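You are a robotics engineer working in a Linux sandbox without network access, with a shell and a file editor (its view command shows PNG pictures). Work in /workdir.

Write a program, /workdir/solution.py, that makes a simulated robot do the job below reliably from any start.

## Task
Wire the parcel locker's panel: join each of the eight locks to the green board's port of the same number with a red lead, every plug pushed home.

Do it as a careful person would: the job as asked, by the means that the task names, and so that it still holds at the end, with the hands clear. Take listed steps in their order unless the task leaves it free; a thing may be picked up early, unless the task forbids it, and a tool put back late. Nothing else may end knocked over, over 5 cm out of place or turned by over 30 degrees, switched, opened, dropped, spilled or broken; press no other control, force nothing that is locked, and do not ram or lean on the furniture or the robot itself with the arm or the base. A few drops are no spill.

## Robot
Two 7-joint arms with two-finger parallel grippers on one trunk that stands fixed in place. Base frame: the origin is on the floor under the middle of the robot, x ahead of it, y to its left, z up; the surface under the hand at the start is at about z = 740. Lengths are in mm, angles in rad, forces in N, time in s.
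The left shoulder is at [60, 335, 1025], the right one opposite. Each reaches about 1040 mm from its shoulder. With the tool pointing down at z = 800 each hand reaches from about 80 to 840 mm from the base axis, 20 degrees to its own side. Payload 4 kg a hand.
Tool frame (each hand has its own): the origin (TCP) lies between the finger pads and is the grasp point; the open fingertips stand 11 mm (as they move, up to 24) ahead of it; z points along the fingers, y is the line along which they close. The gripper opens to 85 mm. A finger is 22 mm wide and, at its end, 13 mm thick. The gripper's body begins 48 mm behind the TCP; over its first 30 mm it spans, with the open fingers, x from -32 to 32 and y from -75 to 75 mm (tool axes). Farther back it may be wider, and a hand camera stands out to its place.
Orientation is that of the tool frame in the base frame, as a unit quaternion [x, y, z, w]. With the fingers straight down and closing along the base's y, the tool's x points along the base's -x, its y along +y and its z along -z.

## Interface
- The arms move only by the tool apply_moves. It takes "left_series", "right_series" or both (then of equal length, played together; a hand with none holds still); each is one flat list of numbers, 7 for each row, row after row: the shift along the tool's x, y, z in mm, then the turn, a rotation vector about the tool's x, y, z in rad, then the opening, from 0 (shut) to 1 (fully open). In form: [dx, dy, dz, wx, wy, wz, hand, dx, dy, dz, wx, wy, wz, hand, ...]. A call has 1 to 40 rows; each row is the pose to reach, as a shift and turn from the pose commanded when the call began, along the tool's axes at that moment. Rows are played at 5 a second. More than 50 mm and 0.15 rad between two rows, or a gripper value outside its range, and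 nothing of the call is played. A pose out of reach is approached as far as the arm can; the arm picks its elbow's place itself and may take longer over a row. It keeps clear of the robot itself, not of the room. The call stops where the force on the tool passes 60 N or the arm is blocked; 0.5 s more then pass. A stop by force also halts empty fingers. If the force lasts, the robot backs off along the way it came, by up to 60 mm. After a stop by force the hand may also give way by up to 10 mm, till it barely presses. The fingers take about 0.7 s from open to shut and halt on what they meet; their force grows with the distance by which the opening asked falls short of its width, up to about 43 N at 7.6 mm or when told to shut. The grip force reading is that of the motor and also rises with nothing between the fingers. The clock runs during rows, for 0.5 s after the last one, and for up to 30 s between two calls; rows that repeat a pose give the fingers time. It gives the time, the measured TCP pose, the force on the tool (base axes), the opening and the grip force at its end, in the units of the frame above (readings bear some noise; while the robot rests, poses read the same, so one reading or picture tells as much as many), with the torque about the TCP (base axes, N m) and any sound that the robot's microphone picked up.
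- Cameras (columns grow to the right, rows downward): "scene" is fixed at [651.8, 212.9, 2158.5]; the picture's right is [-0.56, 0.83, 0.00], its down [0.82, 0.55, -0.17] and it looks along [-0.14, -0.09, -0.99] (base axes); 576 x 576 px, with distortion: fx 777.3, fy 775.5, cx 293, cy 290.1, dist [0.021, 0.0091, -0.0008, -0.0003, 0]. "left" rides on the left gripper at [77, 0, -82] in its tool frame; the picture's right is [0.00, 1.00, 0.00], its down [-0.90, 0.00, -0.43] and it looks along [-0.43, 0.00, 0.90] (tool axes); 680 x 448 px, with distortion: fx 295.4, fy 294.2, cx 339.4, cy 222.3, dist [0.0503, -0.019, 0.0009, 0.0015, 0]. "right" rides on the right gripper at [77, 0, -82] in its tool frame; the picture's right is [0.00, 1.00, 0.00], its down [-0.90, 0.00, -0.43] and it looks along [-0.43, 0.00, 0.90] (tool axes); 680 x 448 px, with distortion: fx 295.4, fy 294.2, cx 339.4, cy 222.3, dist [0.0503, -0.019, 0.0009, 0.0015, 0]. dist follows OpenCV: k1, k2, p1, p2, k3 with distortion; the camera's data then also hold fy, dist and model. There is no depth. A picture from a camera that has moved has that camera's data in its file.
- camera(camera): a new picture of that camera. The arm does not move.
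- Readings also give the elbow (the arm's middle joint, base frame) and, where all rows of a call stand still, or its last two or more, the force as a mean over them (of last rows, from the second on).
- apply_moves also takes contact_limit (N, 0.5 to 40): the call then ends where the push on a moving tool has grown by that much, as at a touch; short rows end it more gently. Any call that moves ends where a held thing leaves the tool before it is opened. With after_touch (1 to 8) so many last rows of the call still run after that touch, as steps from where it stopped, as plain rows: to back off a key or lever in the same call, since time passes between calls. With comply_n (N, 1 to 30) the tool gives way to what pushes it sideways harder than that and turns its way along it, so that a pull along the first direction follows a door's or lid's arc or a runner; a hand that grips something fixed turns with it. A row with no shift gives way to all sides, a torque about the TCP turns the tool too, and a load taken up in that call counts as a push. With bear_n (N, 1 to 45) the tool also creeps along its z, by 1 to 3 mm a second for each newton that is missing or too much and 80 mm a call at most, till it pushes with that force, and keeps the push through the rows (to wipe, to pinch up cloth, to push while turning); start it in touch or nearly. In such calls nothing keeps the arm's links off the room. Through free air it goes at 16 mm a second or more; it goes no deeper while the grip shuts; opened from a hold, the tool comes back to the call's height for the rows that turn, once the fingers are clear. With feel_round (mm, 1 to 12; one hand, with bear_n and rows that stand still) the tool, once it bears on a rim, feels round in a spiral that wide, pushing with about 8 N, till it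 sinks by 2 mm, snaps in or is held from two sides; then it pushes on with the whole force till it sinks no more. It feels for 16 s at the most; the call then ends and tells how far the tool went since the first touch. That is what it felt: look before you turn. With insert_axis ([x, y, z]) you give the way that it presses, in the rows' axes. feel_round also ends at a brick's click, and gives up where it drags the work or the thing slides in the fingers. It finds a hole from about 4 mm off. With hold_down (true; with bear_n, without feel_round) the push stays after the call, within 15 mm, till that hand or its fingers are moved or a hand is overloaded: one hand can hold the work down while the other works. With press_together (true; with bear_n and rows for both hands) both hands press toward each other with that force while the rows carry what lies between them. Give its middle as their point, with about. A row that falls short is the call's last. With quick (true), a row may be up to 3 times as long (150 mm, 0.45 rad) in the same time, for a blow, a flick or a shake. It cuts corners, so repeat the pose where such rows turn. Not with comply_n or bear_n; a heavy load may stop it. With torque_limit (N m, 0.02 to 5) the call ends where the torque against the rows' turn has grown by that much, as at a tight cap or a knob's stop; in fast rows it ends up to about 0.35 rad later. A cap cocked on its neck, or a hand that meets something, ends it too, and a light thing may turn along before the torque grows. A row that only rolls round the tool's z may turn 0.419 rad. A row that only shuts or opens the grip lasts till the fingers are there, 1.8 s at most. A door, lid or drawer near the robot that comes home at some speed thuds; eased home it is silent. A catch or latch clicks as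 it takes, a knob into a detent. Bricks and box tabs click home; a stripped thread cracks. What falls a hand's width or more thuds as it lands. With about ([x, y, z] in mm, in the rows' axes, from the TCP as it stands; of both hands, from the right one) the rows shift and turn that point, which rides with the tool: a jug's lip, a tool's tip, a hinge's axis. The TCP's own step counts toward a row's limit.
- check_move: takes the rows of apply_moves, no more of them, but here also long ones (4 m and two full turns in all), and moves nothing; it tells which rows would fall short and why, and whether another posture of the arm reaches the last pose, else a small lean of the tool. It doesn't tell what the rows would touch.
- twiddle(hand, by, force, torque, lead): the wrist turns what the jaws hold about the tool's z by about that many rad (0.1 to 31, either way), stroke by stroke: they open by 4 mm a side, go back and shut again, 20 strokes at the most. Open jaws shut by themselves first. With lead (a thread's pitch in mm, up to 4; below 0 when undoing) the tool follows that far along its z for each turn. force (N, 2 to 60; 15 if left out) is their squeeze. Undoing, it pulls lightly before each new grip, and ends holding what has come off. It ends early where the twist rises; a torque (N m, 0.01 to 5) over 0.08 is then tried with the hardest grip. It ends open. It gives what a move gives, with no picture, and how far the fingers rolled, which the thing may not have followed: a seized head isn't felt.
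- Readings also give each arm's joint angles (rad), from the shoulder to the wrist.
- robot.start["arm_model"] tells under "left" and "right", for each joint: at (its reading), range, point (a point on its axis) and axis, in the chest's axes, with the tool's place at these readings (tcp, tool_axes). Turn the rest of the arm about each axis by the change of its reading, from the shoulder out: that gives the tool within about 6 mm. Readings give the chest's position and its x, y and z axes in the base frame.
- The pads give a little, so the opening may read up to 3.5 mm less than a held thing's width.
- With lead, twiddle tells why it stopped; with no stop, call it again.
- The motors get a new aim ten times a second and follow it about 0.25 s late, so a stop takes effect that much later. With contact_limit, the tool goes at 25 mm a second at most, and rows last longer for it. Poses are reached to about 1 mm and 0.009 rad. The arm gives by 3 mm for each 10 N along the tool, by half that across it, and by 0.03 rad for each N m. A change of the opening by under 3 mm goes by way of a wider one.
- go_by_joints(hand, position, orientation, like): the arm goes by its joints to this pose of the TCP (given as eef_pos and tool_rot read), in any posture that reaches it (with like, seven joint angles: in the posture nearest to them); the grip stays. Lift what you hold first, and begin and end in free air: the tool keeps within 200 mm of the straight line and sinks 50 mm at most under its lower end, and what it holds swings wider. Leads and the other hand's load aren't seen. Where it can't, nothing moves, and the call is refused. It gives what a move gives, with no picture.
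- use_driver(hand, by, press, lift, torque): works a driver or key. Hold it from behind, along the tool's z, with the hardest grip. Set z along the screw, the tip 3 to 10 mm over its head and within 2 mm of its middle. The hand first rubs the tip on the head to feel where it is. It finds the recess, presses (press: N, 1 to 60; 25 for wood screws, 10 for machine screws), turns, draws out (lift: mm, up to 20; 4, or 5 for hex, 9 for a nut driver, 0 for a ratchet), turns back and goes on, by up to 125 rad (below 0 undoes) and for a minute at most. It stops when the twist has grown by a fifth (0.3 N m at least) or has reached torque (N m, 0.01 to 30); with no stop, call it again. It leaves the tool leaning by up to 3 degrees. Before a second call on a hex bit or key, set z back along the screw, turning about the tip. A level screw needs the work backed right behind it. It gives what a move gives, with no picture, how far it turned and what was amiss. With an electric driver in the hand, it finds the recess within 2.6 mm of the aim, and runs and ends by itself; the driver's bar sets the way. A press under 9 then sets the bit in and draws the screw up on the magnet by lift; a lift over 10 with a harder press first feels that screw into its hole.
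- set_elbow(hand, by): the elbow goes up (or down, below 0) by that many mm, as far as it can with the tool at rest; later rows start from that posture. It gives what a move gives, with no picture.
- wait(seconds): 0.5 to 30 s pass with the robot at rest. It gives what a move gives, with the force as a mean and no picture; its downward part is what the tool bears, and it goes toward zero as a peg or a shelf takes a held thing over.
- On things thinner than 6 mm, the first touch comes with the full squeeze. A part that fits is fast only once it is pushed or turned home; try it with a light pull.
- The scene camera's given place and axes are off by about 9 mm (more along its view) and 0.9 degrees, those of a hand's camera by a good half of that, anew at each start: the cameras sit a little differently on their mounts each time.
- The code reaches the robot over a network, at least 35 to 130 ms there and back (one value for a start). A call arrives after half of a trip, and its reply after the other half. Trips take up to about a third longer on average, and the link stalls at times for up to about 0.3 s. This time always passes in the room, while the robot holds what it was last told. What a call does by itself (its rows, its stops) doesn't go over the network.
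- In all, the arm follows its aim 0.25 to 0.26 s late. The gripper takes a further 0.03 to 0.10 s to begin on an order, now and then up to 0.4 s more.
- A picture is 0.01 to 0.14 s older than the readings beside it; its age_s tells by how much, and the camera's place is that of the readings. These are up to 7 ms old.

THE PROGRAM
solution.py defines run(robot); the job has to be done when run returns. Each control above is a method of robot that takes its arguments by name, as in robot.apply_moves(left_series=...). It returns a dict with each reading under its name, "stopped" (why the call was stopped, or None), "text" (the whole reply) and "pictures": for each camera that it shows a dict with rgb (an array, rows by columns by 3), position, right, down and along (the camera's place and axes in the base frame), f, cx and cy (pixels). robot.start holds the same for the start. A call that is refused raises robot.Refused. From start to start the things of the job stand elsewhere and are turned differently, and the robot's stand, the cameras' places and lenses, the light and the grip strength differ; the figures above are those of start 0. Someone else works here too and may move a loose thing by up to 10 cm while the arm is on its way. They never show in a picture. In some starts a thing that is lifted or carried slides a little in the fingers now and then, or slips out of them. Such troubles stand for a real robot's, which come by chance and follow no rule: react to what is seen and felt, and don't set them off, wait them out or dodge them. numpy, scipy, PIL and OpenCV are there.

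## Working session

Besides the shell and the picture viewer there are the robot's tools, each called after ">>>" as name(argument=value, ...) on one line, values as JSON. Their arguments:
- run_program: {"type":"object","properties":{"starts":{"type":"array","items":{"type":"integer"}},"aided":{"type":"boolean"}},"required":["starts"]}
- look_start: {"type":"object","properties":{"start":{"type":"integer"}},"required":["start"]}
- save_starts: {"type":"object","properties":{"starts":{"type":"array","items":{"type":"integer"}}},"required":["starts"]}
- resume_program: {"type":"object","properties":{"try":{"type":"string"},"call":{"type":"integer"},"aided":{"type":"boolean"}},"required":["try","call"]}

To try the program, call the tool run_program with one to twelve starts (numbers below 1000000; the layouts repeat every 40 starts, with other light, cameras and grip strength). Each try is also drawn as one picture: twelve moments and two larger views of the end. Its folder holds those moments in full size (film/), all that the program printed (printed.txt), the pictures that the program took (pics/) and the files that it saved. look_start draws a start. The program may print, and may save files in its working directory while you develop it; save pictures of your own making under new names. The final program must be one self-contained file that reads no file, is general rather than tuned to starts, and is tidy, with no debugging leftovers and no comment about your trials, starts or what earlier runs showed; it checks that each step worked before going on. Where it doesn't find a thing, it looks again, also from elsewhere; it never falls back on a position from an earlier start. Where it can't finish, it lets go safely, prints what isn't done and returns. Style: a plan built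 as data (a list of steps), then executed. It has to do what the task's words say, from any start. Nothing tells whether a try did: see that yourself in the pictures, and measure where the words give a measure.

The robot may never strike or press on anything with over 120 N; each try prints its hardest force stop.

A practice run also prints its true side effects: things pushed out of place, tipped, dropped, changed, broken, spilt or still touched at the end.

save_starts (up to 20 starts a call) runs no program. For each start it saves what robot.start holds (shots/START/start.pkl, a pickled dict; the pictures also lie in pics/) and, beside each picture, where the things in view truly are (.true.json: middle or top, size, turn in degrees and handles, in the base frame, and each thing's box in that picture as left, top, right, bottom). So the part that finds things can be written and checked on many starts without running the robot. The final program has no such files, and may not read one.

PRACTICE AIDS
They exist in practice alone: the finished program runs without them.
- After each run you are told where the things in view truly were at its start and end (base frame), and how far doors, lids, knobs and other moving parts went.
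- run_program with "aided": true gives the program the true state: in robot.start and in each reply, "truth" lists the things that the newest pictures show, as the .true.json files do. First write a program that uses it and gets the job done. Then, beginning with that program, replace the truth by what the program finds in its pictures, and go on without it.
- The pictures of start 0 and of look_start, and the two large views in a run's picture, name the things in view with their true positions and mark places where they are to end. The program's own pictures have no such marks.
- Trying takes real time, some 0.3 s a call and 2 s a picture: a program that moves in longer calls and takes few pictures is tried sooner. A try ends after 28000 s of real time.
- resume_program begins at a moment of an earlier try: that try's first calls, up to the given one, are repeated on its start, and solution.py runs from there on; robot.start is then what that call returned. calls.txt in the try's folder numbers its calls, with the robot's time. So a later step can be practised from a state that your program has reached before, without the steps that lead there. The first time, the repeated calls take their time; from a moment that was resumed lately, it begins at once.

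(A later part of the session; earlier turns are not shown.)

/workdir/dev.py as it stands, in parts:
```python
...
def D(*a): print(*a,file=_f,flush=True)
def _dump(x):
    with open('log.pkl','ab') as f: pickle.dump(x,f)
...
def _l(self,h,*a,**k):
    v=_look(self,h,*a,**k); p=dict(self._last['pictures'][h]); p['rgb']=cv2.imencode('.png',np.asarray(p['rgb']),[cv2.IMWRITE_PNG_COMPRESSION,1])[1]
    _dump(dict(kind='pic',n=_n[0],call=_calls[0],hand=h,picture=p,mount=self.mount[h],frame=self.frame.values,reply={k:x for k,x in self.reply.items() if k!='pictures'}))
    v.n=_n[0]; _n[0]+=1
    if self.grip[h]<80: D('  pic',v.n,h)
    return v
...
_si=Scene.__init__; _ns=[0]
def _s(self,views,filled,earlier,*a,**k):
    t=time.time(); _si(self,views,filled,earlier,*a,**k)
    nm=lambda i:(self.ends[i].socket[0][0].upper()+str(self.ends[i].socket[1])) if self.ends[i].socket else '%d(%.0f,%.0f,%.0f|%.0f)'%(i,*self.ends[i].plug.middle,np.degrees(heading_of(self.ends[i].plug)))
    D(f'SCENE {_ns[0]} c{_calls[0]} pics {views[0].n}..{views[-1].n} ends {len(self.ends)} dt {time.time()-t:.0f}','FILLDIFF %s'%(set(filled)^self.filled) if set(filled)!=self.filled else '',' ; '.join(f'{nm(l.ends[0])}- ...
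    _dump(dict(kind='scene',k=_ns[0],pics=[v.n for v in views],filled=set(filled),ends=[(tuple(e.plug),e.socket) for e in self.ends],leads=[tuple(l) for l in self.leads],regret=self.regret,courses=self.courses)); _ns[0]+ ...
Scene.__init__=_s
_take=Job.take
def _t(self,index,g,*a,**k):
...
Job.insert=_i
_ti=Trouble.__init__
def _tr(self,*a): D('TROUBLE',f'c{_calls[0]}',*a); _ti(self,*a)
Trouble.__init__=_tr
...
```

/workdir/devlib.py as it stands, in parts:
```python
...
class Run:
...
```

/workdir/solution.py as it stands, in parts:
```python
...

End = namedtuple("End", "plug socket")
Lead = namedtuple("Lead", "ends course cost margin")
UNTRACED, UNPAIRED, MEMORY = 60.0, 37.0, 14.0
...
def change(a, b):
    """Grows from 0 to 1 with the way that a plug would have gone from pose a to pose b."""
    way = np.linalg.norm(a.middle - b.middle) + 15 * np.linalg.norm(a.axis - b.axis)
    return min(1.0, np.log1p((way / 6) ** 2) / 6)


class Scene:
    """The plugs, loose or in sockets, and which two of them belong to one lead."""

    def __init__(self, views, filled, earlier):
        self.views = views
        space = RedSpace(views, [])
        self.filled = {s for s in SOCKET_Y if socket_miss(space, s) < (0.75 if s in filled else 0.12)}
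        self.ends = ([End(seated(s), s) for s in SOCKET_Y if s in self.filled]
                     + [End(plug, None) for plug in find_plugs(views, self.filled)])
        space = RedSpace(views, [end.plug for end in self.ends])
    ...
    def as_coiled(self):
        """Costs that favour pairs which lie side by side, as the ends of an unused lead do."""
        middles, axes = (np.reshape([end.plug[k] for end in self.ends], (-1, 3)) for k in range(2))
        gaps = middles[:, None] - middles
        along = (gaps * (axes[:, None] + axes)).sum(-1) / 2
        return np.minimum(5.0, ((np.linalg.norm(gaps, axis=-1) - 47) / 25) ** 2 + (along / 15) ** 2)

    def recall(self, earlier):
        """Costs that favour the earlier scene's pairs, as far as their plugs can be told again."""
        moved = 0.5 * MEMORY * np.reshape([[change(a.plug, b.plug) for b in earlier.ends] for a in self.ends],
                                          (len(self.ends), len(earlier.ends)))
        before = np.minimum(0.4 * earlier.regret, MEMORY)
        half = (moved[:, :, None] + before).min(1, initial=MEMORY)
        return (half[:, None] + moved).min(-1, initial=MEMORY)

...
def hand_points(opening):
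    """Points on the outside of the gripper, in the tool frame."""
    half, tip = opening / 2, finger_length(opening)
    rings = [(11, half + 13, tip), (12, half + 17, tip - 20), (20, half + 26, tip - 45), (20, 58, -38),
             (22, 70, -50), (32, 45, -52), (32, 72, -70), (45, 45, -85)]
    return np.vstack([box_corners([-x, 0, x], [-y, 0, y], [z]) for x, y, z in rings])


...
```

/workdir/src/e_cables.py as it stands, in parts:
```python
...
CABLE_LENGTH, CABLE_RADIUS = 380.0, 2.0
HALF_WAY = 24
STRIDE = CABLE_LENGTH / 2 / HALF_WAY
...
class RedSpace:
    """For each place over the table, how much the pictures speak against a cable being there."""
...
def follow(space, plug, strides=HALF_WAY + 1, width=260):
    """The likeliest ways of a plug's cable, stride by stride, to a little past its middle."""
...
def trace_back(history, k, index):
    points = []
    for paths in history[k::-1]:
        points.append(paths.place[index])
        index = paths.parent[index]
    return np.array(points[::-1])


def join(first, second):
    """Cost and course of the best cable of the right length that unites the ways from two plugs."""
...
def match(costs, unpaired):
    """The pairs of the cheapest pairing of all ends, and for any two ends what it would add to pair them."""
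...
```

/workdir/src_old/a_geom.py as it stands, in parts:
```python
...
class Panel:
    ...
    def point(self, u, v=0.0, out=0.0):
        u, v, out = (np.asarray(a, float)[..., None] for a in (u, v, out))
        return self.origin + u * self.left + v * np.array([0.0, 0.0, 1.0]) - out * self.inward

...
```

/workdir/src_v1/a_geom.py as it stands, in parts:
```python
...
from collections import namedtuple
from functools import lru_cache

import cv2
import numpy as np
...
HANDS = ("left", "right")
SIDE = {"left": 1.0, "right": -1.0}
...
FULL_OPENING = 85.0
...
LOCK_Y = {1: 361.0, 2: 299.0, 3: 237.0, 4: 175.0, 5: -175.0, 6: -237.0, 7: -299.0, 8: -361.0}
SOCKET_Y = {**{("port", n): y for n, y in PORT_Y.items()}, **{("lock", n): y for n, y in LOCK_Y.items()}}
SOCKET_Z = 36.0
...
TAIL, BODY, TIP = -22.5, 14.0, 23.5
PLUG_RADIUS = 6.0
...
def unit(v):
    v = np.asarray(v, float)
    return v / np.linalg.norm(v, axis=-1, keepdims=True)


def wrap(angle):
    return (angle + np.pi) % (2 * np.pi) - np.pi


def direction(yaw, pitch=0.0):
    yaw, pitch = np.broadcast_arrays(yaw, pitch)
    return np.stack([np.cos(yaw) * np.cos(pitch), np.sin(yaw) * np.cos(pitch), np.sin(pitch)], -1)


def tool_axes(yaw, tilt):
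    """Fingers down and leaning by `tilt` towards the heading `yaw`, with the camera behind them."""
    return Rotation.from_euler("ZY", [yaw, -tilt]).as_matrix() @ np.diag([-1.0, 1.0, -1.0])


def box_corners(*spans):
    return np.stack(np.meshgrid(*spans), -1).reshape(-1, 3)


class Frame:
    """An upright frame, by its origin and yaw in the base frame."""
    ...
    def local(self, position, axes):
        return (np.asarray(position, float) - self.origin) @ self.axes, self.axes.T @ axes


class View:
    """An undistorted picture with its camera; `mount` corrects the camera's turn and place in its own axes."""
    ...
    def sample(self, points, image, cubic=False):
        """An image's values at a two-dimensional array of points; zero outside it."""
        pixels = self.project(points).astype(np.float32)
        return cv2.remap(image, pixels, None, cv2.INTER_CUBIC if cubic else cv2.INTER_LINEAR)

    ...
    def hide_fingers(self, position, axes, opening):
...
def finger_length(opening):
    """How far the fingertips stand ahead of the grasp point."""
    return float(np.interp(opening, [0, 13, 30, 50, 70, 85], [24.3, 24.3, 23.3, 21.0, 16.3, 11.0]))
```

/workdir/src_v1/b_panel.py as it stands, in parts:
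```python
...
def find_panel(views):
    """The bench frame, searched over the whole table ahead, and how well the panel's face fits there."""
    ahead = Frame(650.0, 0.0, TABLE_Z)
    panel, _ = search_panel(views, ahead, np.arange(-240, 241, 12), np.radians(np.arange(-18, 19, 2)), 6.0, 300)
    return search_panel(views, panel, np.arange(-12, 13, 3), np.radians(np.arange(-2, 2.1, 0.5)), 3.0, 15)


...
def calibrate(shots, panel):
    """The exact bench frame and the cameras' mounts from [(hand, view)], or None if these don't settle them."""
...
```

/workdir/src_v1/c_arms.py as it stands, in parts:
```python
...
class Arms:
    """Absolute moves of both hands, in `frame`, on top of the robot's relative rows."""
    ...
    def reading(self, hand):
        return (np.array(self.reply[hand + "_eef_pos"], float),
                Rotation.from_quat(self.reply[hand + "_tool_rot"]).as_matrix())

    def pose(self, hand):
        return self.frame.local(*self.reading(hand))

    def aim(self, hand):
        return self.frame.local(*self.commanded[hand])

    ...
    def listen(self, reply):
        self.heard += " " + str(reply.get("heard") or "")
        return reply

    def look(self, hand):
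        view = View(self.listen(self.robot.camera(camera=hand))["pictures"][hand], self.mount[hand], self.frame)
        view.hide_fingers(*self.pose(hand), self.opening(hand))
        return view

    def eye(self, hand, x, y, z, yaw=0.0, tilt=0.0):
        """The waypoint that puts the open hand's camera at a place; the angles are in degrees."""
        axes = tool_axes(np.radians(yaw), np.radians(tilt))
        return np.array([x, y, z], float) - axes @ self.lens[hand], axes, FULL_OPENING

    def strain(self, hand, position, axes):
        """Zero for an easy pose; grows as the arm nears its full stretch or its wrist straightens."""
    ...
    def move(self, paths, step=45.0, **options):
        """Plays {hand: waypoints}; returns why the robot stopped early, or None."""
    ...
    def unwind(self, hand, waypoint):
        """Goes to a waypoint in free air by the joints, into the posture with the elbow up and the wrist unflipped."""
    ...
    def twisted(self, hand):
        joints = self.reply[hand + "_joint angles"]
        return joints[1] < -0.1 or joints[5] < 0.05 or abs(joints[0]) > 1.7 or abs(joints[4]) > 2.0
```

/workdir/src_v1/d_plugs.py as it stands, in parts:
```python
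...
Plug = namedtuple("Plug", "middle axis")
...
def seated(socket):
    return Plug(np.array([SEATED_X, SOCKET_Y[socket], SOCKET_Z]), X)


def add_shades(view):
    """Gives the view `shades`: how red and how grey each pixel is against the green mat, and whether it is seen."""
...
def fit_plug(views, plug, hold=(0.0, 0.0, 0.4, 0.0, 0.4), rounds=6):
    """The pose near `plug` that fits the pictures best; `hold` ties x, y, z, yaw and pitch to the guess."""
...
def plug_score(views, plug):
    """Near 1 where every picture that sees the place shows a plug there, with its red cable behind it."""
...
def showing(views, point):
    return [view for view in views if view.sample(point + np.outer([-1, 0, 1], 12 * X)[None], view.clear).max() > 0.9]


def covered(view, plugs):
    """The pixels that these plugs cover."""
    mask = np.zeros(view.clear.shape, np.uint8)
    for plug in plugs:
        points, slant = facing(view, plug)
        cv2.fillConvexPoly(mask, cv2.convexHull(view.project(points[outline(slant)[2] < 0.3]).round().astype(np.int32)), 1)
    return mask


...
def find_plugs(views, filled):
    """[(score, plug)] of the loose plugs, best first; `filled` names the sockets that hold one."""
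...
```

View /workdir/v/a.png

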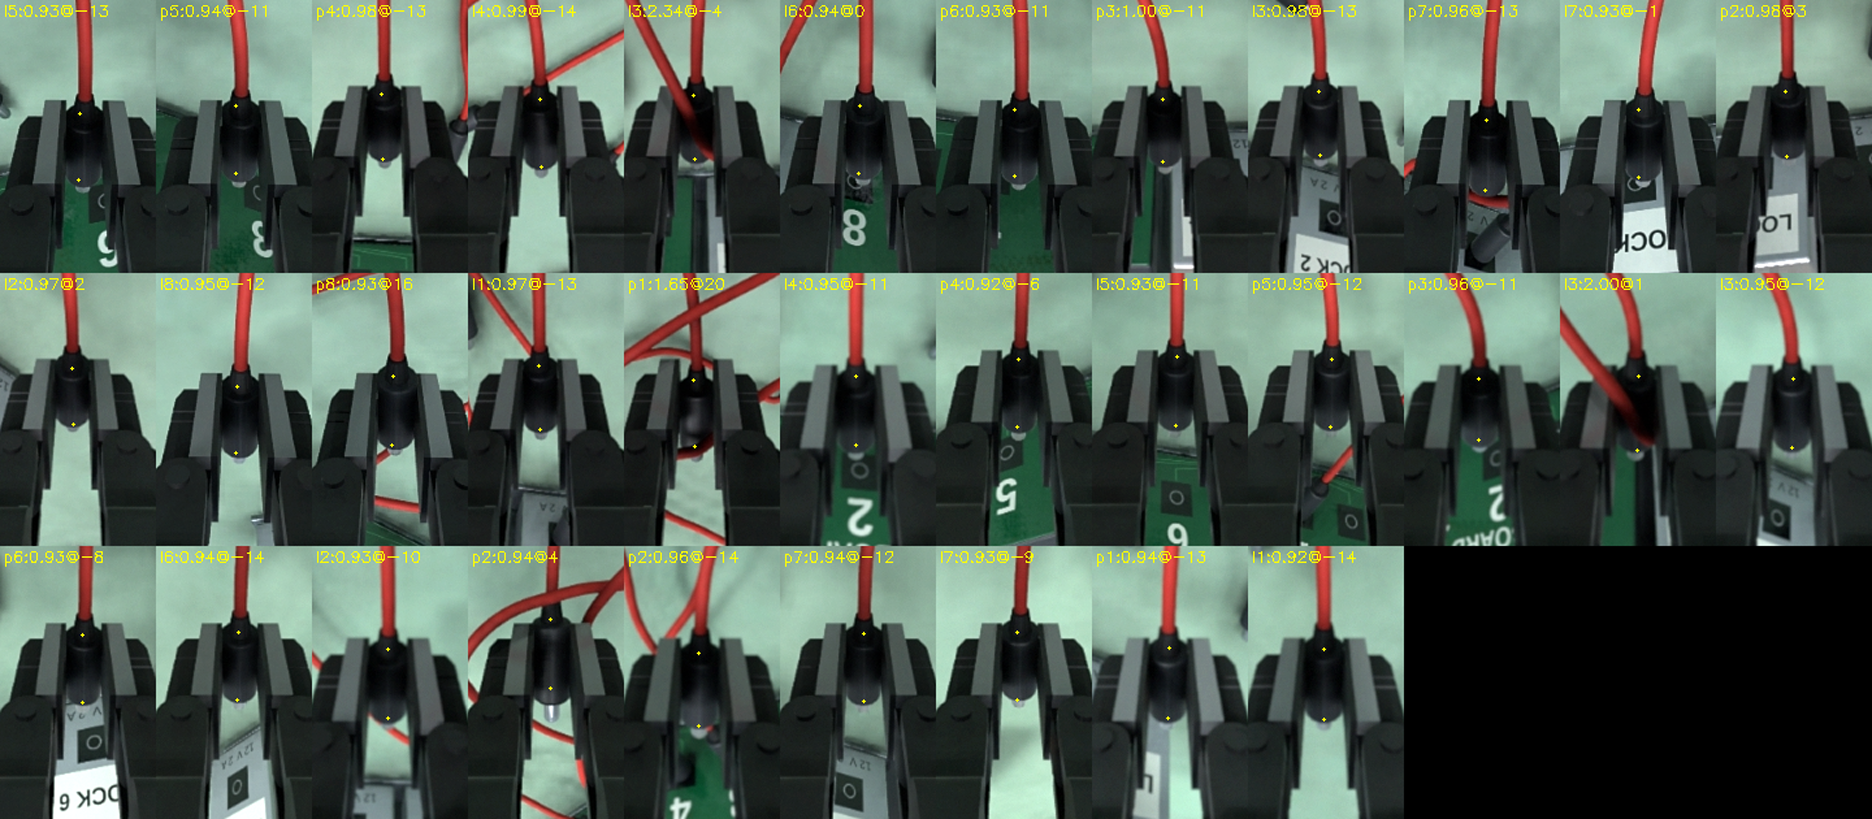

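```bash
cd /workdir && cat > src/f_scene.py <<'E'


# ---------------------------------------------------------------- what lies on the bench

End = namedtuple("End", "plug socket")
Lead = namedtuple("Lead", "ends course cost margin")
UNTRACED, UNPAIRED, MEMORY = 60.0, 37.0, 14.0


class Clutter(namedtuple("Clutter", "place radius give end arc")):
    """Balls that stand for plugs and cables: how far each may be pushed, whose it is and how far behind its tail."""

    def where(self, mask):
        return Clutter(*(column[mask] for column in self))

    def near(self, point, reach):
        return self.where(np.linalg.norm(self.place[:, :2] - point[:2], axis=1) < reach)


def seating(views, socket):
    """How far from home a plug stands in this socket, and how clearly its cable is seen to begin there."""
    outs = np.arange(-9.0, 17.0, 0.5)
    tail = seated(socket).middle + TAIL * X
    total = np.zeros((len(outs), 2))
    for view in views:
        ray = unit(tail - view.position)
        rim = CABLE_RADIUS * ray[0] / np.hypot(*ray[1:])
        red, _, seen = view.sample((tail + (rim - outs)[:, None] * X)[None], view.shades)[0].T
        total += np.c_[np.minimum(red / 0.7, 1), seen] * (300 / np.linalg.norm(tail - view.position)) ** 2
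    edge = np.correlate(total[:, 0] / (total[:, 1] + 0.05), np.sign(np.arange(-7, 8)) / 7, "valid")
    return outs[7 + edge.argmax()], edge.max()


def right_way_round(space, plug):
    """The plug, turned end for end if its cable clearly leaves it on the other side."""
    turned = Plug(plug.middle, -plug.axis)
    ahead, behind = (follow(space, p, strides=7, width=60)[-1].cost[0] for p in (plug, turned))
    return turned if behind < ahead - 4 else plug


def change(a, b):
    """Grows from 0 to 1 with the way that a plug would have gone from pose a to pose b."""
    way = np.linalg.norm(a.middle - b.middle) + 15 * np.linalg.norm(a.axis - b.axis)
    return min(1.0, np.log1p((way / 6) ** 2) / 6)


class Scene:
    """The plugs, loose or in sockets, and which two of them belong to one lead."""

    def __init__(self, views, filled, earlier):
        self.views = views
        self.seats = {socket: seating(views, socket) for socket in SOCKET_Y}
        filled = {socket for socket, (out, clarity) in self.seats.items()
                  if (clarity > 0.2 if socket in filled else clarity > 0.35 and out < 4)}
        loose = []
        for plug in find_plugs(views, filled):
            entered = {s for s in SOCKET_Y if np.linalg.norm((plug.middle - seated(s).middle) * [0.6, 1, 1]) < 7}
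            filled |= entered
            loose += [] if entered else [plug]
        self.filled = filled
        self.ends = [End(seated(socket), socket) for socket in SOCKET_Y if socket in filled]
        space = RedSpace(views, [end.plug for end in self.ends] + loose)
        self.ends += [End(right_way_round(space, plug), None) for plug in loose]
        self.pair_ends([follow(space, end.plug) for end in self.ends], earlier)
        self.clutter = self.gather()

    def pair_ends(self, ways, earlier):
        traced, joined = np.full((len(ways), len(ways)), UNTRACED), {}
        for i, j in combinations(range(len(ways)), 2):
            cost, joined[i, j] = join(ways[i], ways[j])
            traced[i, j] = traced[j, i] = min(cost, UNTRACED)
        pairs, self.regret = match(traced + (self.recall(earlier) if earlier else self.as_coiled()), UNPAIRED)
        self.leads, self.courses = [], [trace_back(way, HALF_WAY + 1, 0) for way in ways]
        for i, j in pairs:
            course = joined[i, j] if traced[i, j] < UNTRACED else None
            self.leads.append(Lead((i, j), course, traced[i, j], np.delete(self.regret[i], [i, j]).min(initial=UNTRACED)))
            if course is not None:
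                self.courses[i], self.courses[j] = course, course[::-1]

    def as_coiled(self):
        """Costs that favour pairs which lie side by side, as the ends of an unused lead do."""
        middles, axes = (np.reshape([end.plug[k] for end in self.ends], (-1, 3)) for k in range(2))
        gaps = middles[:, None] - middles
        along = (gaps * (axes[:, None] + axes)).sum(-1) / 2
        return np.minimum(5.0, ((np.linalg.norm(gaps, axis=-1) - 47) / 25) ** 2 + (along / 15) ** 2)

    def recall(self, earlier):
        """Costs that favour the earlier scene's pairs, as far as their plugs can be told again."""
        moved = 0.5 * MEMORY * np.reshape([[change(a.plug, b.plug) for b in earlier.ends] for a in self.ends],
                                          (len(self.ends), len(earlier.ends)))
        before = np.minimum(0.4 * earlier.regret, MEMORY)
        half = (moved[:, :, None] + before).min(1, initial=MEMORY)
        return (half[:, None] + moved).min(-1, initial=MEMORY)

    def gather(self):
        body, cable = np.array([21.0, 16, 9, 5, 0, -5, -9, -16, -20]), np.arange(0, CABLE_LENGTH / 2, 2.5)
        radius = np.r_[np.where(abs(body) < BODY, PLUG_RADIUS + 0.3, 3.0), np.full(len(cable), CABLE_RADIUS)]
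        arc = np.r_[TAIL - body, cable]
        parts = [np.empty((0, 7))]
        for i, ((middle, axis), socket) in enumerate(self.ends):
            steps = STRIDE * np.arange(len(self.courses[i]))
            place = np.vstack([middle + body[:, None] * axis,
                               np.transpose([np.interp(cable, steps, column) for column in self.courses[i].T])])
            give = np.clip(6 + 0.5 * arc, 2, 40) if socket else np.full(len(arc), 40.0 if self.anchor(i) else 60.0)
            parts.append(np.c_[place, radius, give, np.full(len(arc), i), arc])
        table = np.vstack(parts)
        return Clutter(table[:, :3], *table[:, 3:].T)

    def at(self, socket):
        return next((i for i, end in enumerate(self.ends) if end.socket == socket), None)

    def lead_of(self, index):
        return next((lead for lead in self.leads if index in lead.ends), None)

    def partner(self, index):
        lead = self.lead_of(index)
        return None if lead is None else sum(lead.ends) - index

    def anchor(self, index):
        """The socket that holds the other end of this plug's lead, if any does."""
        other = self.partner(index)
        return None if other is None else self.ends[other].socket

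    def wired(self, number):
        lock = self.at(("lock", number))
        return lock is not None and self.anchor(lock) == ("port", number)

    def sunk(self, socket):
        return self.seats[socket][0] <= 0.5
E
cat > src/g_grasp.py <<'E'


# ---------------------------------------------------------------- choosing a grasp

# What the fingers close on: a plug, or a piece of its cable.
Spot = namedtuple("Spot", "middle axis radius")
# The shut fingers come down `entry` away from the spot and slide there over it, which combs hanging cables aside.
# They then open by `opening`, `shift` along the spot and `side` across it. `risk` is the clutter's share of `cost`.
Grasp = namedtuple("Grasp", "cost risk spot hand yaw tilt shift side opening entry")
FINGER_HALF_WIDTH, FINGER_THICKNESS, PLUG_WIDTH = 11.0, 13.0, 13.0
GRIP_SHIFT, SKIM_Z = -5.0, 14.5

# Low and high corners of what the hand must not touch: the locks, their hasps, the printer and the rack.
FURNITURE = np.array([[(0, -395, -50), (300, 395, 81)], [(12, -395, -50), (300, 395, 98)],
                      [(-198, 438, -50), (-74, 900, 79)], [(-228, -900, -50), (-52, -474, 85)]], float)


@lru_cache(None)
def hand_points(opening):
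    """Points on the outside of the gripper, in the tool frame."""
    half, tip = opening / 2, finger_length(opening)
    rings = [(11, half + 13, tip), (12, half + 17, tip - 20), (20, half + 26, tip - 45), (20, 58, -38),
             (22, 70, -50), (32, 45, -52), (32, 72, -70), (45, 45, -85)]
    return np.vstack([box_corners([-x, 0, x], [-y, 0, y], [z]) for x, y, z in rings])


def furniture_cost(position, axes, opening):
    points = (position + hand_points(opening) @ axes.T)[:, None]
    gap = np.maximum(FURNITURE[:, 0] - points, points - FURNITURE[:, 1]).max(-1).min()
    return max(0.0, (5 - gap) / 2) ** 2


def heading_of(thing):
    return float(np.arctan2(thing.axis[1], thing.axis[0]))


def lying(spot):
    return spot.middle[2] < spot.radius + 2.5


def pitch_of(spot):
    return 0.0 if lying(spot) or spot.radius < PLUG_RADIUS else float(np.arcsin(spot.axis[2]))


def floor_of(spot):
    """How low the fingertips go beside the spot."""
    return 0.0 if lying(spot) else max(0.0, spot.middle[2] - PLUG_RADIUS)


def skim_of(spot):
    """How low the shut fingertips can pass over the spot."""
    return max(SKIM_Z, spot.middle[2] + spot.radius + 1.5 + BODY * abs(spot.axis[2]))


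def grasp_pose(grasp, floor=None):
    """The tool's pose with the fingertips on both sides of the spot and their lower edge at the height `floor`."""
    spot, axes = grasp.spot, tool_axes(grasp.yaw, grasp.tilt)
    tips = spot.middle + grasp.shift * spot.axis + grasp.side * axes[:, 1]
    tips[2] = (floor_of(spot) if floor is None else floor) + FINGER_HALF_WIDTH * abs(np.sin(grasp.tilt))
    return tips - finger_length(PLUG_WIDTH) * axes[:, 2], axes


def seen_from(places, yaws, clutter):
    """How far the clutter lies ahead of each place and to its left."""
    offsets = clutter.place[:, :2] - places[..., None, :2]
    cos, sin = np.cos(yaws)[..., None], np.sin(yaws)[..., None]
    return offsets[..., 0] * cos + offsets[..., 1] * sin, offsets[..., 1] * cos - offsets[..., 0] * sin


def finger_risk(spot, clutter, own, tips, yaw, openings):
    """Risk that open fingers, let down at each of `tips`, land on something or get more than the spot."""
    ahead, left = seen_from(tips, yaw, clutter)
    radius, height, half = clutter.radius, clutter.place[:, 2], openings[:, None] / 2
    along, across = abs(ahead) - FINGER_HALF_WIDTH - radius, abs(left)
    gap = np.maximum(along, np.maximum(half - across, across - half - FINGER_THICKNESS) - radius)
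    raised = height > spot.middle[2] + 3
    landing = np.where(radius > 2.5, 7.0, np.where(raised, 5.5, 4.0)) * np.clip((3.0 - gap) / 3.0, 0, 1.5) ** 2
    pinching = np.where(radius > 2.5, 25.0, 12.0) * np.clip((2.0 - along) / 3.0, 0, 1) * (across < half + radius)
    on_nose = 10.0 * raised * (across < 6) * (ahead > 0) * (ahead < TIP + 8) * (spot.radius == PLUG_RADIUS)
    counts = height + radius > floor_of(spot) - 1
    return (landing * counts).max(-1, initial=0) + (np.maximum(pinching, on_nose) * counts * ~own).max(-1, initial=0)


def push_risk(clutter, starts, stops, yaw):
    """Risk in how far shut fingers push the clutter as they slide from each start to its stop."""
    enter, leave = 0.0, 1.0
    for first, last, half in zip(seen_from(starts, yaw, clutter), seen_from(stops, yaw, clutter), (12.0, 18.0)):
        travel = np.where(abs(first - last) < 1e-6, 1e-6, first - last)
        a, b = (first - half - clutter.radius) / travel, (first + half + clutter.radius) / travel
        enter, leave = np.maximum(enter, np.minimum(a, b)), np.minimum(leave, np.maximum(a, b))
    push = (1 - enter) * np.linalg.norm(stops - starts, axis=-1)[..., None] + 6
    return ((enter < leave) * 2.0 * (push / clutter.give) ** 2).max(-1, initial=0)


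def comb_entry(spot, clutter, tips, yaw):
    """(risk, entry) of the best place near `tips` to let the shut fingers down between the hanging cables."""
    entries = box_corners(*2 * [np.arange(-48.0, 49, 6)], [0])
    ahead, left = seen_from(tips + entries, yaw, clutter)
    gap = np.maximum(abs(ahead) - FINGER_HALF_WIDTH, abs(left) - FINGER_THICKNESS - 2)
    if spot.radius == PLUG_RADIUS:
        gap = np.minimum(gap, np.maximum(abs(ahead - BODY) - BODY - 1, abs(left) - PLUG_RADIUS))
    landing = 14.0 * (np.clip((5.0 - gap + clutter.radius) / 6.0, 0, 1) ** 2).max(-1, initial=0)
    length = np.linalg.norm(entries, axis=1)
    risks = (landing + push_risk(clutter, tips + entries, tips, yaw) + 0.02 * length + 0.3 * (length > 0)
             + 20 * (tips[0] + entries[:, 0] > max(-36.0, tips[0])))
    return risks.min(), entries[risks.argmin()]


def grips(spot, clutter, own):
    """The best way to put the fingers round the spot, for each of a few turns of the hand."""
    skim, close = skim_of(spot), np.linalg.norm(clutter.place[:, :2] - spot.middle[:2], axis=1)
    low = (close < 50) & (own | (clutter.place[:, 2] < skim + 4))
    in_reach, hanging = clutter.where(low), clutter.where((close < 110) & ~own & (clutter.place[:, 2] + clutter.radius > skim))
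    if spot.radius == PLUG_RADIUS:
        shifts, sides, openings = box_corners([-10.0, -7.5, GRIP_SHIFT, -2.5], np.arange(-6.0, 7, 2), [18.0, 21, 25, 30, 36]).T
        turns, plain = [0, -12, 12, -24, 24], 0.06 * (shifts - GRIP_SHIFT) ** 2 + 0.08 * abs(sides) + 0.03 * abs(openings - 25)
    else:
        shifts, sides, openings = box_corners([0.0], np.arange(-4.0, 5, 2), [12.0, 16, 20]).T
        turns, plain = [0, 180], 0.08 * abs(sides) + 0.03 * abs(openings - 16)
    found = []
    for turn in np.radians(turns):
        yaw = heading_of(spot) + turn
        tips = spot.middle + shifts[:, None] * spot.axis + sides[:, None] * direction(yaw + np.pi / 2)
        risks = finger_risk(spot, in_reach, own[low], tips, yaw, openings)
        k = (plain + risks).argmin()
        combing, entry = comb_entry(spot, hanging, tips[k], yaw)
        risk = risks[k] + combing + (pitch_of(spot) / 0.17) ** 2
        found.append(Grasp(risk + plain[k] + 12 * np.sin(turn) ** 2, risk, spot, None, yaw, None,
                           shifts[k], sides[k], openings[k], entry))
    return found


def plug_grips(scene, index):
    clutter = scene.clutter
    return grips(Spot(*scene.ends[index].plug, PLUG_RADIUS), clutter, (clutter.end == index) & (clutter.arc < 16))


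def pose_cost(arms, hand, position, axes):
    return arms.strain(hand, position, axes) + max(0.0, (20 - SIDE[hand] * position[1]) / 90) ** 2


def choose_grasp(arms, options, socket=None):
    """The grip, hand and tilt that are easiest; if a socket is named, also for putting the plug in there."""
    best = None
    for grip in sorted(options, key=lambda g: g.cost):
        for hand, tilt in product(HANDS, np.radians([6, 10, 15, 20])):
            outward = wrap(SIDE[hand] * grip.yaw - 1.9) + 1.9
            cost = grip.cost + 25 * (tilt - 0.1) ** 2 + max(0.0, (-0.55 - outward) / 0.2) ** 2 + 0.5 * max(0.0, outward - 1.2)
            if best and cost > best.cost:
                continue
            grasp = grip._replace(hand=hand, yaw=SIDE[hand] * outward, tilt=tilt + np.clip(pitch_of(grip.spot), -0.3, 0.3))
            position, axes = grasp_pose(grasp)
            tight = max(furniture_cost(position + entry, axes, grip.opening) for entry in (0.0, grip.entry))
            cost += tight + pose_cost(arms, hand, position, axes)
            if socket:
                home = grasp_pose(grasp._replace(spot=Spot(*seated(socket), PLUG_RADIUS), yaw=0.0, tilt=tilt, side=0.0))
                cost += furniture_cost(*home, grip.opening) + pose_cost(arms, hand, *home)
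            if best is None or cost < best.cost:
                best = grasp._replace(cost=cost, risk=grip.risk + tight)
    return best


def berth_risk(clutter, middles, yaws):
    """How hard a plug would be to take from each of these places on the table."""
    ahead, left = seen_from(middles, yaws, clutter)
    gap = np.maximum(abs(ahead - 3) - 22, abs(left) - 24) - clutter.radius
    weight = np.where(clutter.place[:, 2] > SKIM_Z + 6, 5.0, np.where(clutter.radius > 2.5, 14.0, 10.0))
    astray = np.maximum.reduce([middles[..., 0] + 55, -265 - middles[..., 0], abs(middles[..., 1]) - 375]).clip(0)
    return ((weight * np.clip((8 - gap) / 20, 0, 1)).max(-1, initial=0) + (astray / 8) ** 2
            + 2 * np.clip(abs(wrap(yaws)) - 0.7, 0, 1.5))


def free_berth(scene, index, place, yaw):
    """A place on the table near `place` where this plug can lie free, within its cable's reach."""
    middles = place * [1, 1, 0] + box_corners(*2 * [np.arange(-130.0, 131, 10)], [PLUG_RADIUS])
    clutter = scene.clutter.where(scene.clutter.end != index).near(place, 230)
    risks = berth_risk(clutter, middles, np.full(len(middles), yaw)) + np.linalg.norm((middles - place)[:, :2], axis=1) / 40
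    if scene.anchor(index):
        risks += (np.linalg.norm(middles - seated(scene.anchor(index)).middle, axis=1) - 270).clip(0)
    return middles[risks.argmin()]


def trail(chain, ways):
    """Where the last two links of a chain come to lie when its first is drawn along each of these ways."""
    lengths = np.linalg.norm(np.diff(chain, axis=0), axis=1)
    links = np.repeat(chain[:, None], len(ways), 1)
    for share in np.linspace(0, 1, 13)[1:]:
        links[0] = chain[0] + share * ways
        for k, length in enumerate(lengths):
            links[k + 1] = links[k] + length * unit(links[k + 1] - links[k] + 1e-9)
    return links[-2], links[-1]


def choose_pull(arms, scene, index, penalty):
    """(cost, grasp, way, plug) of the best way to pinch this plug's cable and draw the plug to a freer place."""
    plug, course, clutter = scene.ends[index].plug, scene.courses[index], scene.clutter
    others = clutter.where(clutter.end != index).near(plug.middle, 170)
    options = []
    for k in range(1, 21, 2):
        spot = Spot(course[k], unit(course[k - 1] - course[k + 1]), CABLE_RADIUS)
        own = (clutter.end == index) & (abs(clutter.arc - k * STRIDE) < 28) & (clutter.arc >= 0)
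        grasp = choose_grasp(arms, grips(spot, clutter, own))
        turns, lengths, _ = box_corners(np.radians(np.arange(-90, 91, 30)), [35, 60, 90, 120], [0]).T
        ways = lengths[:, None] * direction(heading_of(spot) + np.pi + turns)
        start = spot.middle + grasp.entry
        stops = start + ways
        tails, tips = trail(np.vstack([course[k::-1], plug.middle + TIP * plug.axis]) * [1, 1, 0], grasp.entry + ways)
        middles, axes = (tails + tips) / 2 + PLUG_RADIUS * Z, unit(tips - tails)
        tall = clutter.where((clutter.end != index) & (clutter.place[:, 2] + clutter.radius > SKIM_Z)).near(start, 160)
        astray = np.maximum.reduce([stops[:, 0] + 75, -325 - stops[:, 0], abs(stops[:, 1]) - 365]).clip(0)
        costs = (grasp.cost + penalty(spot.middle) + 0.12 * k + lengths / 60 + 0.6 * turns ** 2 + (astray / 6) ** 2
                 + push_risk(tall, start, stops, grasp.yaw) + berth_risk(others, middles, np.arctan2(axes[:, 1], axes[:, 0]))
                 + 8 * np.clip(1 - np.linalg.norm(middles - plug.middle, axis=1) / 25, 0, 1))
        if scene.anchor(index):
            slack = CABLE_LENGTH - k * STRIDE - 30
            costs += (np.linalg.norm(stops - seated(scene.anchor(index)).middle, axis=1) - slack).clip(0)
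        n = costs.argmin()
        options.append((costs[n], grasp, ways[n], Plug(middles[n], axes[n])))
    return min(options, key=lambda option: option[0])
E
cat > src/h_plan.py <<'E'


# ---------------------------------------------------------------- choosing the next steps

Move = namedtuple("Move", "cost index socket grasp")
RISKY, CERTAIN = 9.5, 6.0


def counterpart(socket):
    return ("port" if socket[0] == "lock" else "lock"), socket[1]


def arch(first, second):
    """The likely course of a lead between two plugs."""
    first, second = (plug.middle + TAIL * plug.axis for plug in (first, second))
    depth = 0.45 * np.sqrt(max(CABLE_LENGTH ** 2 - np.sum((second - first) ** 2), 0))
    share = np.linspace(0, 1, 50)[:, None]
    return first + share * (second - first) - depth * np.sin(np.pi * share) * X


def loop_of(number):
    return arch(seated(("lock", number)), seated(("port", number)))


def covering(course, plug):
    """The harm that a lead with this course does to taking the plug; far from the panel it hangs low and does more."""
    distance = np.linalg.norm((course - plug.middle)[:, :2], axis=1).min()
    return np.interp(plug.middle[0], [-125, -95], [7.0, 3.0]) * np.exp(-(distance / 28) ** 2)


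class Planner:
    """Turns a scene into the list of steps that comes next; `failures` are the places of grasps that failed."""

    def __init__(self, arms, scene, failures, pressed):
        self.arms, self.scene, self.failures, self.pressed = arms, scene, failures, pressed
        self.loose = {i: end.plug for i, end in enumerate(scene.ends) if end.socket is None}
        self.grips = {i: plug_grips(scene, i) for i in self.loose}
        self.begun = {i: scene.anchor(i) for i in self.loose if scene.anchor(i)}

    def steps(self):
        return self.correcting() or self.wiring() or self.pressing()

    def penalty(self, place):
        return 7.0 * sum(np.linalg.norm(place - failed) < 9 for failed in self.failures)

    def grasp(self, index, socket):
        grasp = choose_grasp(self.arms, self.grips[index], socket)
        penalty = self.penalty(grasp.spot.middle)
        return grasp._replace(cost=grasp.cost + penalty, risk=grasp.risk + penalty)

    def harm(self, course, lead):
        return sum(covering(course, plug) for i, plug in self.loose.items() if i not in lead.ends)

    def urgency(self, index):
        """How much this plug lies in the way of the leads that are half plugged in."""
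        return sum(covering(loop_of(socket[1]), self.loose[index]) for i, socket in self.begun.items() if i != index)

    def buried(self, lead):
        """Whether another loose lead lies on this one and would be dragged along."""
        clutter = self.scene.clutter
        own = np.isin(clutter.end, lead.ends)
        others = clutter.place[~own & np.isin(clutter.end, list(self.loose))]
        gaps = others[:, None] - clutter.place[own]
        return bool(np.any((np.hypot(gaps[..., 0], gaps[..., 1]) < 2.5) & (gaps[..., 2] > 2.5)))

    def finishing(self):
        """The moves that put in the second plug of a lead."""
        for index, anchor in self.begun.items():
            socket, lead = counterpart(anchor), self.scene.lead_of(index)
            if socket not in self.scene.filled:
                grasp = self.grasp(index, socket)
                yield Move(min(grasp.cost, 14) - 4 + self.harm(loop_of(socket[1]), lead) - 0.7 * self.urgency(index)
                           + 3 * max(0.0, CERTAIN - lead.margin), index, socket, grasp)

    def beginning(self):
        """The moves that put in the first plug of a lead; leads and locks are matched from left to right."""
        numbers = [n for n in LOCK_Y if not {("lock", n), ("port", n)} & self.scene.filled]
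        leads = sorted((lead for lead in self.scene.leads if set(lead.ends) <= set(self.loose)),
                       key=lambda lead: -sum(self.loose[i].middle[1] for i in lead.ends))
        for (rank, lead), (place, number) in product(enumerate(leads), enumerate(numbers)):
            if abs(rank - place) > 1:
                continue
            common = 4 * abs(rank - place) + 3 * self.buried(lead) + 0.5 * self.harm(loop_of(number), lead)
            for (index, later), socket in product((lead.ends, lead.ends[::-1]), (("lock", number), ("port", number))):
                first, second = self.loose[index], self.loose[later]
                grasp, apart = self.grasp(index, socket), SOCKET_Y[socket] - second.middle[1]
                cost = (common + min(grasp.cost, 14) + 0.4 * min(min(grip.cost for grip in self.grips[later]), 14)
                        + 0.7 * self.harm(arch(seated(socket), second), lead) - 0.7 * self.urgency(index)
                        + 0.4 * sum(covering(loop_of(s[1]), second) for s in self.begun.values())
                        + max(0.0, (150 - abs(apart)) / 70) ** 2 + 4 * (apart * (first.middle[1] - second.middle[1]) < 0))
                yield Move(cost, index, socket, grasp)

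    def wiring(self):
        moves = [*self.finishing(), *self.beginning()]
        if not moves:
            return []
        _, index, socket, grasp = min(moves, key=lambda move: move.cost)
        if grasp.risk > RISKY:
            cost, pinch, way, plug = choose_pull(self.arms, self.scene, index, self.penalty)
            if cost < grasp.risk + 2:
                return [("approach", index, pinch), ("grip",), ("slide_out",), ("draw", way, plug), ("let_go",)]
        return [("approach", index, grasp), ("take_aim",), ("grip",), ("slide_out",), ("lift",), ("insert", socket), ("let_go",)]

    def seated_grasp(self, socket):
        index = self.scene.at(socket)
        return index, choose_grasp(self.arms, plug_grips(self.scene, index)[:1])

    def correcting(self):
        """Takes out a plug whose lead surely cannot join a lock to its own port."""
        scene = self.scene
        for socket in sorted(scene.filled, reverse=True):
            index = scene.at(socket)
            lead, anchor = scene.lead_of(index), scene.anchor(index)
            if lead and lead.margin > CERTAIN and not scene.wired(socket[1]) and (anchor or counterpart(socket) in scene.filled):
                return [("approach", *self.seated_grasp(socket)), ("grip",), ("unplug", socket), ("lay_down",)]
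        return []

    def pressing(self):
        """Pushes home a plug that stands out of its socket."""
        for socket in sorted(self.scene.filled):
            if not self.scene.sunk(socket) and self.pressed.count(socket) < 2:
                return [("approach", *self.seated_grasp(socket)), ("grip",), ("press", socket), ("let_go",)]
        return []
E
git mv 2>/dev/null; mv src/h_job.py src_old/h_job_v1.py
cat > src/i_job.py <<'E'


# ---------------------------------------------------------------- the job

# Camera places (x, y, z, yaw, tilt) of the left hand; the right hand's are mirrored.
SEARCH_VIEWS = [(330, 230, 1200, 0, 15), (420, 300, 1260, -15, 5)]
CALIBRATION_VIEWS = [(-190, 220, 200, 0, 18), (-125, 130, 200, 40, 10), (-140, 290, 200, -30, 10), (-110, 250, 215, 0, -3)]
# Camera places (x, left y, right y, z, tilt) of both hands, and how they are shifted for further looks.
SURVEY_VIEWS = [(-300, 330, -110, 300, -3), (-300, 110, -330, 300, -3), (-172, 110, -330, 230, 0), (-172, 330, -110, 230, 0)]
SURVEY_SHIFTS = [(0, 0, 0), (35, 45, -15), (-45, -45, 10), (60, -25, 50)]
CARRY_Z, HOVER_Z, CLEAR_Z = 62.0, 70.0, 125.0
MOST_ROUNDS = 60


class Trouble(Exception):
    """A step did not work; the message says what was noticed."""


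class Job:
    """The steps that a plan can name."""

    def __init__(self, robot):
        self.arms = Arms(robot)
        self.scene, self.filled = None, set()
        self.failures, self.pressed = [], []
        self.index = self.grasp = self.held = None
        self.shut = self.firm = False

    def execute(self, steps):
        for name, *arguments in steps:
            getattr(self, name)(*arguments)

    def go(self, waypoints, trouble, **options):
        stopped = self.arms.move({self.grasp.hand: waypoints}, **options)
        if stopped:
            raise Trouble(f"{trouble} ({stopped})")

    # -- looking

    def visit(self, place):
        """Takes both cameras to mirrored places and returns their pictures in the base frame."""
        arms, (x, y, z, yaw, tilt) = self.arms, place
        arms.move({hand: [arms.eye(hand, x, SIDE[hand] * y, z, SIDE[hand] * yaw, tilt)] for hand in HANDS})
        return [(hand, arms.look(hand, Frame())) for hand in HANDS]

    def straighten(self):
        for hand in HANDS:
            if self.arms.twisted(hand):
                self.arms.move({hand: [(self.arms.aim(hand)[0] + 80 * Z * (self.arms.aim(hand)[0][2] < 180), None, None)]})
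                self.arms.unwind(hand, self.arms.eye(hand, -250, SIDE[hand] * 260, 380))

    def find_bench(self):
        arms = self.arms
        for place in [None] + SEARCH_VIEWS:
            arms.frame = Frame()
            panel, score = find_panel([view for _, view in self.visit(place)] if place else
                                      [View(arms.robot.start["pictures"][hand]) for hand in HANDS])
            if score > 0.45:
                arms.frame = panel
                self.straighten()
                found = calibrate([shot for place in CALIBRATION_VIEWS for shot in self.visit(place)], panel)
                if found:
                    arms.frame, arms.mount = found
                    return
        raise Trouble("the panel was not found")

    def survey(self, attempt=0):
        arms, views = self.arms, []
        dx, dy, dz = SURVEY_SHIFTS[attempt]
        self.straighten()
        for x, left, right, z, tilt in SURVEY_VIEWS:
            arms.move({hand: [arms.eye(hand, x + dx, y + dy, z + dz, 0, tilt)] for hand, y in zip(HANDS, (left, right))})
            views += [add_shades(arms.look(hand)) for hand in HANDS]
        self.scene = Scene(views + (self.scene.views[:len(views)] if attempt else []), self.filled, self.scene)
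        self.filled = set(self.scene.filled)

    # -- taking hold

    def approach(self, index, grasp):
        """Brings the shut fingers over the spot, and the other hand out of the way."""
        self.index, self.grasp = index, grasp
        arms, hand, other = self.arms, grasp.hand, HANDS[grasp.hand == "left"]
        above, axes = grasp_pose(grasp, max(HOVER_Z, skim_of(grasp.spot) + 25))
        between = (arms.aim(hand)[0] + above) / 2 * [1, 1, 0] + 150 * Z
        stopped = arms.move({hand: [(between, tool_axes(grasp.yaw / 2, grasp.tilt / 2), 2.0), (above, axes, None)],
                             other: [arms.eye(other, -260, SIDE[other] * 370, 290)]})
        if stopped:
            raise Trouble(f"the hand did not get over the lead ({stopped})")

    def take_aim(self):
        """Checks from close by that the plug is still there, and finds its pose more exactly."""
        plug, close = self.scene.ends[self.index].plug, add_shades(self.arms.look(self.grasp.hand))
        seen = fit_plug([close], plug, hold=(0, 0, 200, 0, 200))
        if plug_score([close], seen) < 0.4 or np.linalg.norm(seen.middle - plug.middle) > 5:
            raise Trouble("the plug is not where it was seen")
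        plug = fit_plug(showing(self.scene.views, plug.middle) + [close, close], plug)
        self.grasp = self.grasp._replace(spot=Spot(*plug, PLUG_RADIUS))

    def grip(self):
        """Combs in to the spot, feels for the table beside it and shuts the fingers."""
        arms, grasp, hand, spot = self.arms, self.grasp, self.grasp.hand, self.grasp.spot
        sag = (arms.aim(hand)[0] - arms.pose(hand)[0]) * [0.5, 0.5, 0]
        position, axes = grasp_pose(grasp)
        skim = grasp_pose(grasp, skim_of(spot))[0] + sag
        above = (skim + grasp.entry) * [1, 1, 0] + arms.aim(hand)[0] * Z
        self.go([(above, axes, None), (skim + grasp.entry + 8 * Z, None, None)], "the way down is blocked", step=25)
        self.go([(skim + grasp.entry, None, None), (skim, None, None)] + [(None, None, grasp.opening)] * 2,
                "the way to the lead is blocked", step=10)
        arms.move({hand: [(position + sag - 5 * lying(spot) * Z, None, None)]}, step=4, contact_limit=5)
        short = arms.pose(hand)[0][2] - position[2]
        if short > 7:
            raise Trouble("a finger landed on something")
        self.shut, self.firm = True, short < 2.8
        arms.move({hand: [(None, None, 0.0)] * 3})
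        if spot.radius == PLUG_RADIUS:
            if abs(arms.opening(hand) - PLUG_WIDTH) > 1.5:
                raise Trouble("the fingers did not get the plug alone")
            position, axes = arms.pose(hand)
            middle = spot.middle + Z * (PLUG_RADIUS - spot.middle[2]) * lying(spot)
            along = direction(grasp.yaw, pitch_of(spot) + 0.02 * (not lying(spot) and self.scene.ends[self.index].socket is None))
            self.held = Plug((middle - position) @ axes * [1, 0, 1], unit(along @ axes * [1, 0, 1]))

    def slide_out(self):
        """Leaves by the way that the fingers came, from under the hanging cables."""
        start = self.arms.aim(self.grasp.hand)[0] + 6 * Z
        if self.grasp.entry.any():
            self.go([(start, None, None), (start + self.grasp.entry, None, None)], "the lead is caught", step=10)

    def lift(self):
        """Raises the plug over the other leads and checks that none of them has come up with it."""
        arms, hand = self.arms, self.grasp.hand
        start, axes = arms.aim(hand)
        raised = start + Z * max(0.0, CARRY_Z - (start + axes @ self.held.middle)[2])
        self.go([(start + 12 * Z, None, None), (raised + X * min(0.0, -60 - start[0]), None, None)],
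                "the plug could not be lifted", step=20)
        position, axes = arms.pose(hand)
        if crossed(arms.look(hand), Plug(position + axes @ self.held.middle, axes @ self.held.axis)):
            arms.move({hand: [(raised, None, None), (start + 25 * Z, None, None)]}, step=25)
            arms.move({hand: [(start - 8 * Z, None, None)]}, step=5, contact_limit=5)
            self.failures.append(start + axes @ self.held.middle)
            self.held = None
            raise Trouble("another cable lies over the plug")
        if not self.firm:
            raise Trouble("the plug is held too high to be put in")

    # -- working with the lead

    def insert(self, socket):
        arms, hand = self.arms, self.grasp.hand
        axes = tool_axes(0.0, np.arcsin(self.held.axis[2]))
        tip = self.held.middle + TIP * self.held.axis

        def at(x, z=SOCKET_Z):
            return np.array([x, SOCKET_Y[socket], z]) - axes @ tip

        self.go([(at(-25, CARRY_Z), axes, None), (at(-12), None, None), (at(-4), None, None)],
                "the plug did not get to the socket", step=25)
        position, turned = arms.pose(hand)
        error = (position + turned @ tip - at(0) - axes @ tip) * [0, 1, 1]
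        self.go([(at(-3) - error, None, None)], "the plug did not get to the socket")
        arms.heard = ""
        self.filled.add(socket)
        arms.move({hand: [(at(26) - error, None, None)]}, step=2, contact_limit=18)
        if "snap" not in arms.heard:
            self.go([(at(-20) - error, axes, None)], "the plug did not come out again", step=10)
            self.filled.remove(socket)
            raise Trouble("the plug did not snap home")
        arms.move({hand: [(arms.pose(hand)[0] - 0.5 * X, axes, None)]})
        self.scene.ends[self.index] = End(seated(socket), socket)

    def press(self, socket):
        arms, hand = self.arms, self.grasp.hand
        self.pressed.append(socket)
        arms.move({hand: [(arms.aim(hand)[0] + 25 * X, None, None)]}, step=2, contact_limit=18)
        arms.move({hand: [(arms.pose(hand)[0] - 0.5 * X, None, None)]})

    def unplug(self, socket):
        self.go([(self.arms.aim(self.grasp.hand)[0] - 35 * X, None, None)], "the plug did not come out", step=4)
        self.filled.remove(socket)

    def draw(self, way, plug):
        """Draws the pinched cable over the table, and its plug after it."""
        arms, hand = self.arms, self.grasp.hand
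        start = arms.aim(hand)[0] * [1, 1, 0] + grasp_pose(self.grasp, skim_of(self.grasp.spot))[0] * Z
        arms.move({hand: [(start, None, None), (start + way, None, None)]}, step=5, contact_limit=6)
        self.failures.append(self.grasp.spot.middle)
        self.scene.ends[self.index] = End(plug, None)

    def lay_down(self):
        """Lays the held plug on a free part of the table."""
        arms, hand = self.arms, self.grasp.hand
        start, axes = arms.aim(hand)
        offset, axis = axes @ self.held.middle, axes @ self.held.axis
        berth = free_berth(self.scene, self.index, start + offset, heading_of(Plug(None, axis)))
        level = Z * max(start[2], CARRY_Z - offset[2])
        arms.move({hand: [(start * [1, 1, 0] + level, None, None), ((berth - offset) * [1, 1, 0] + level, None, None),
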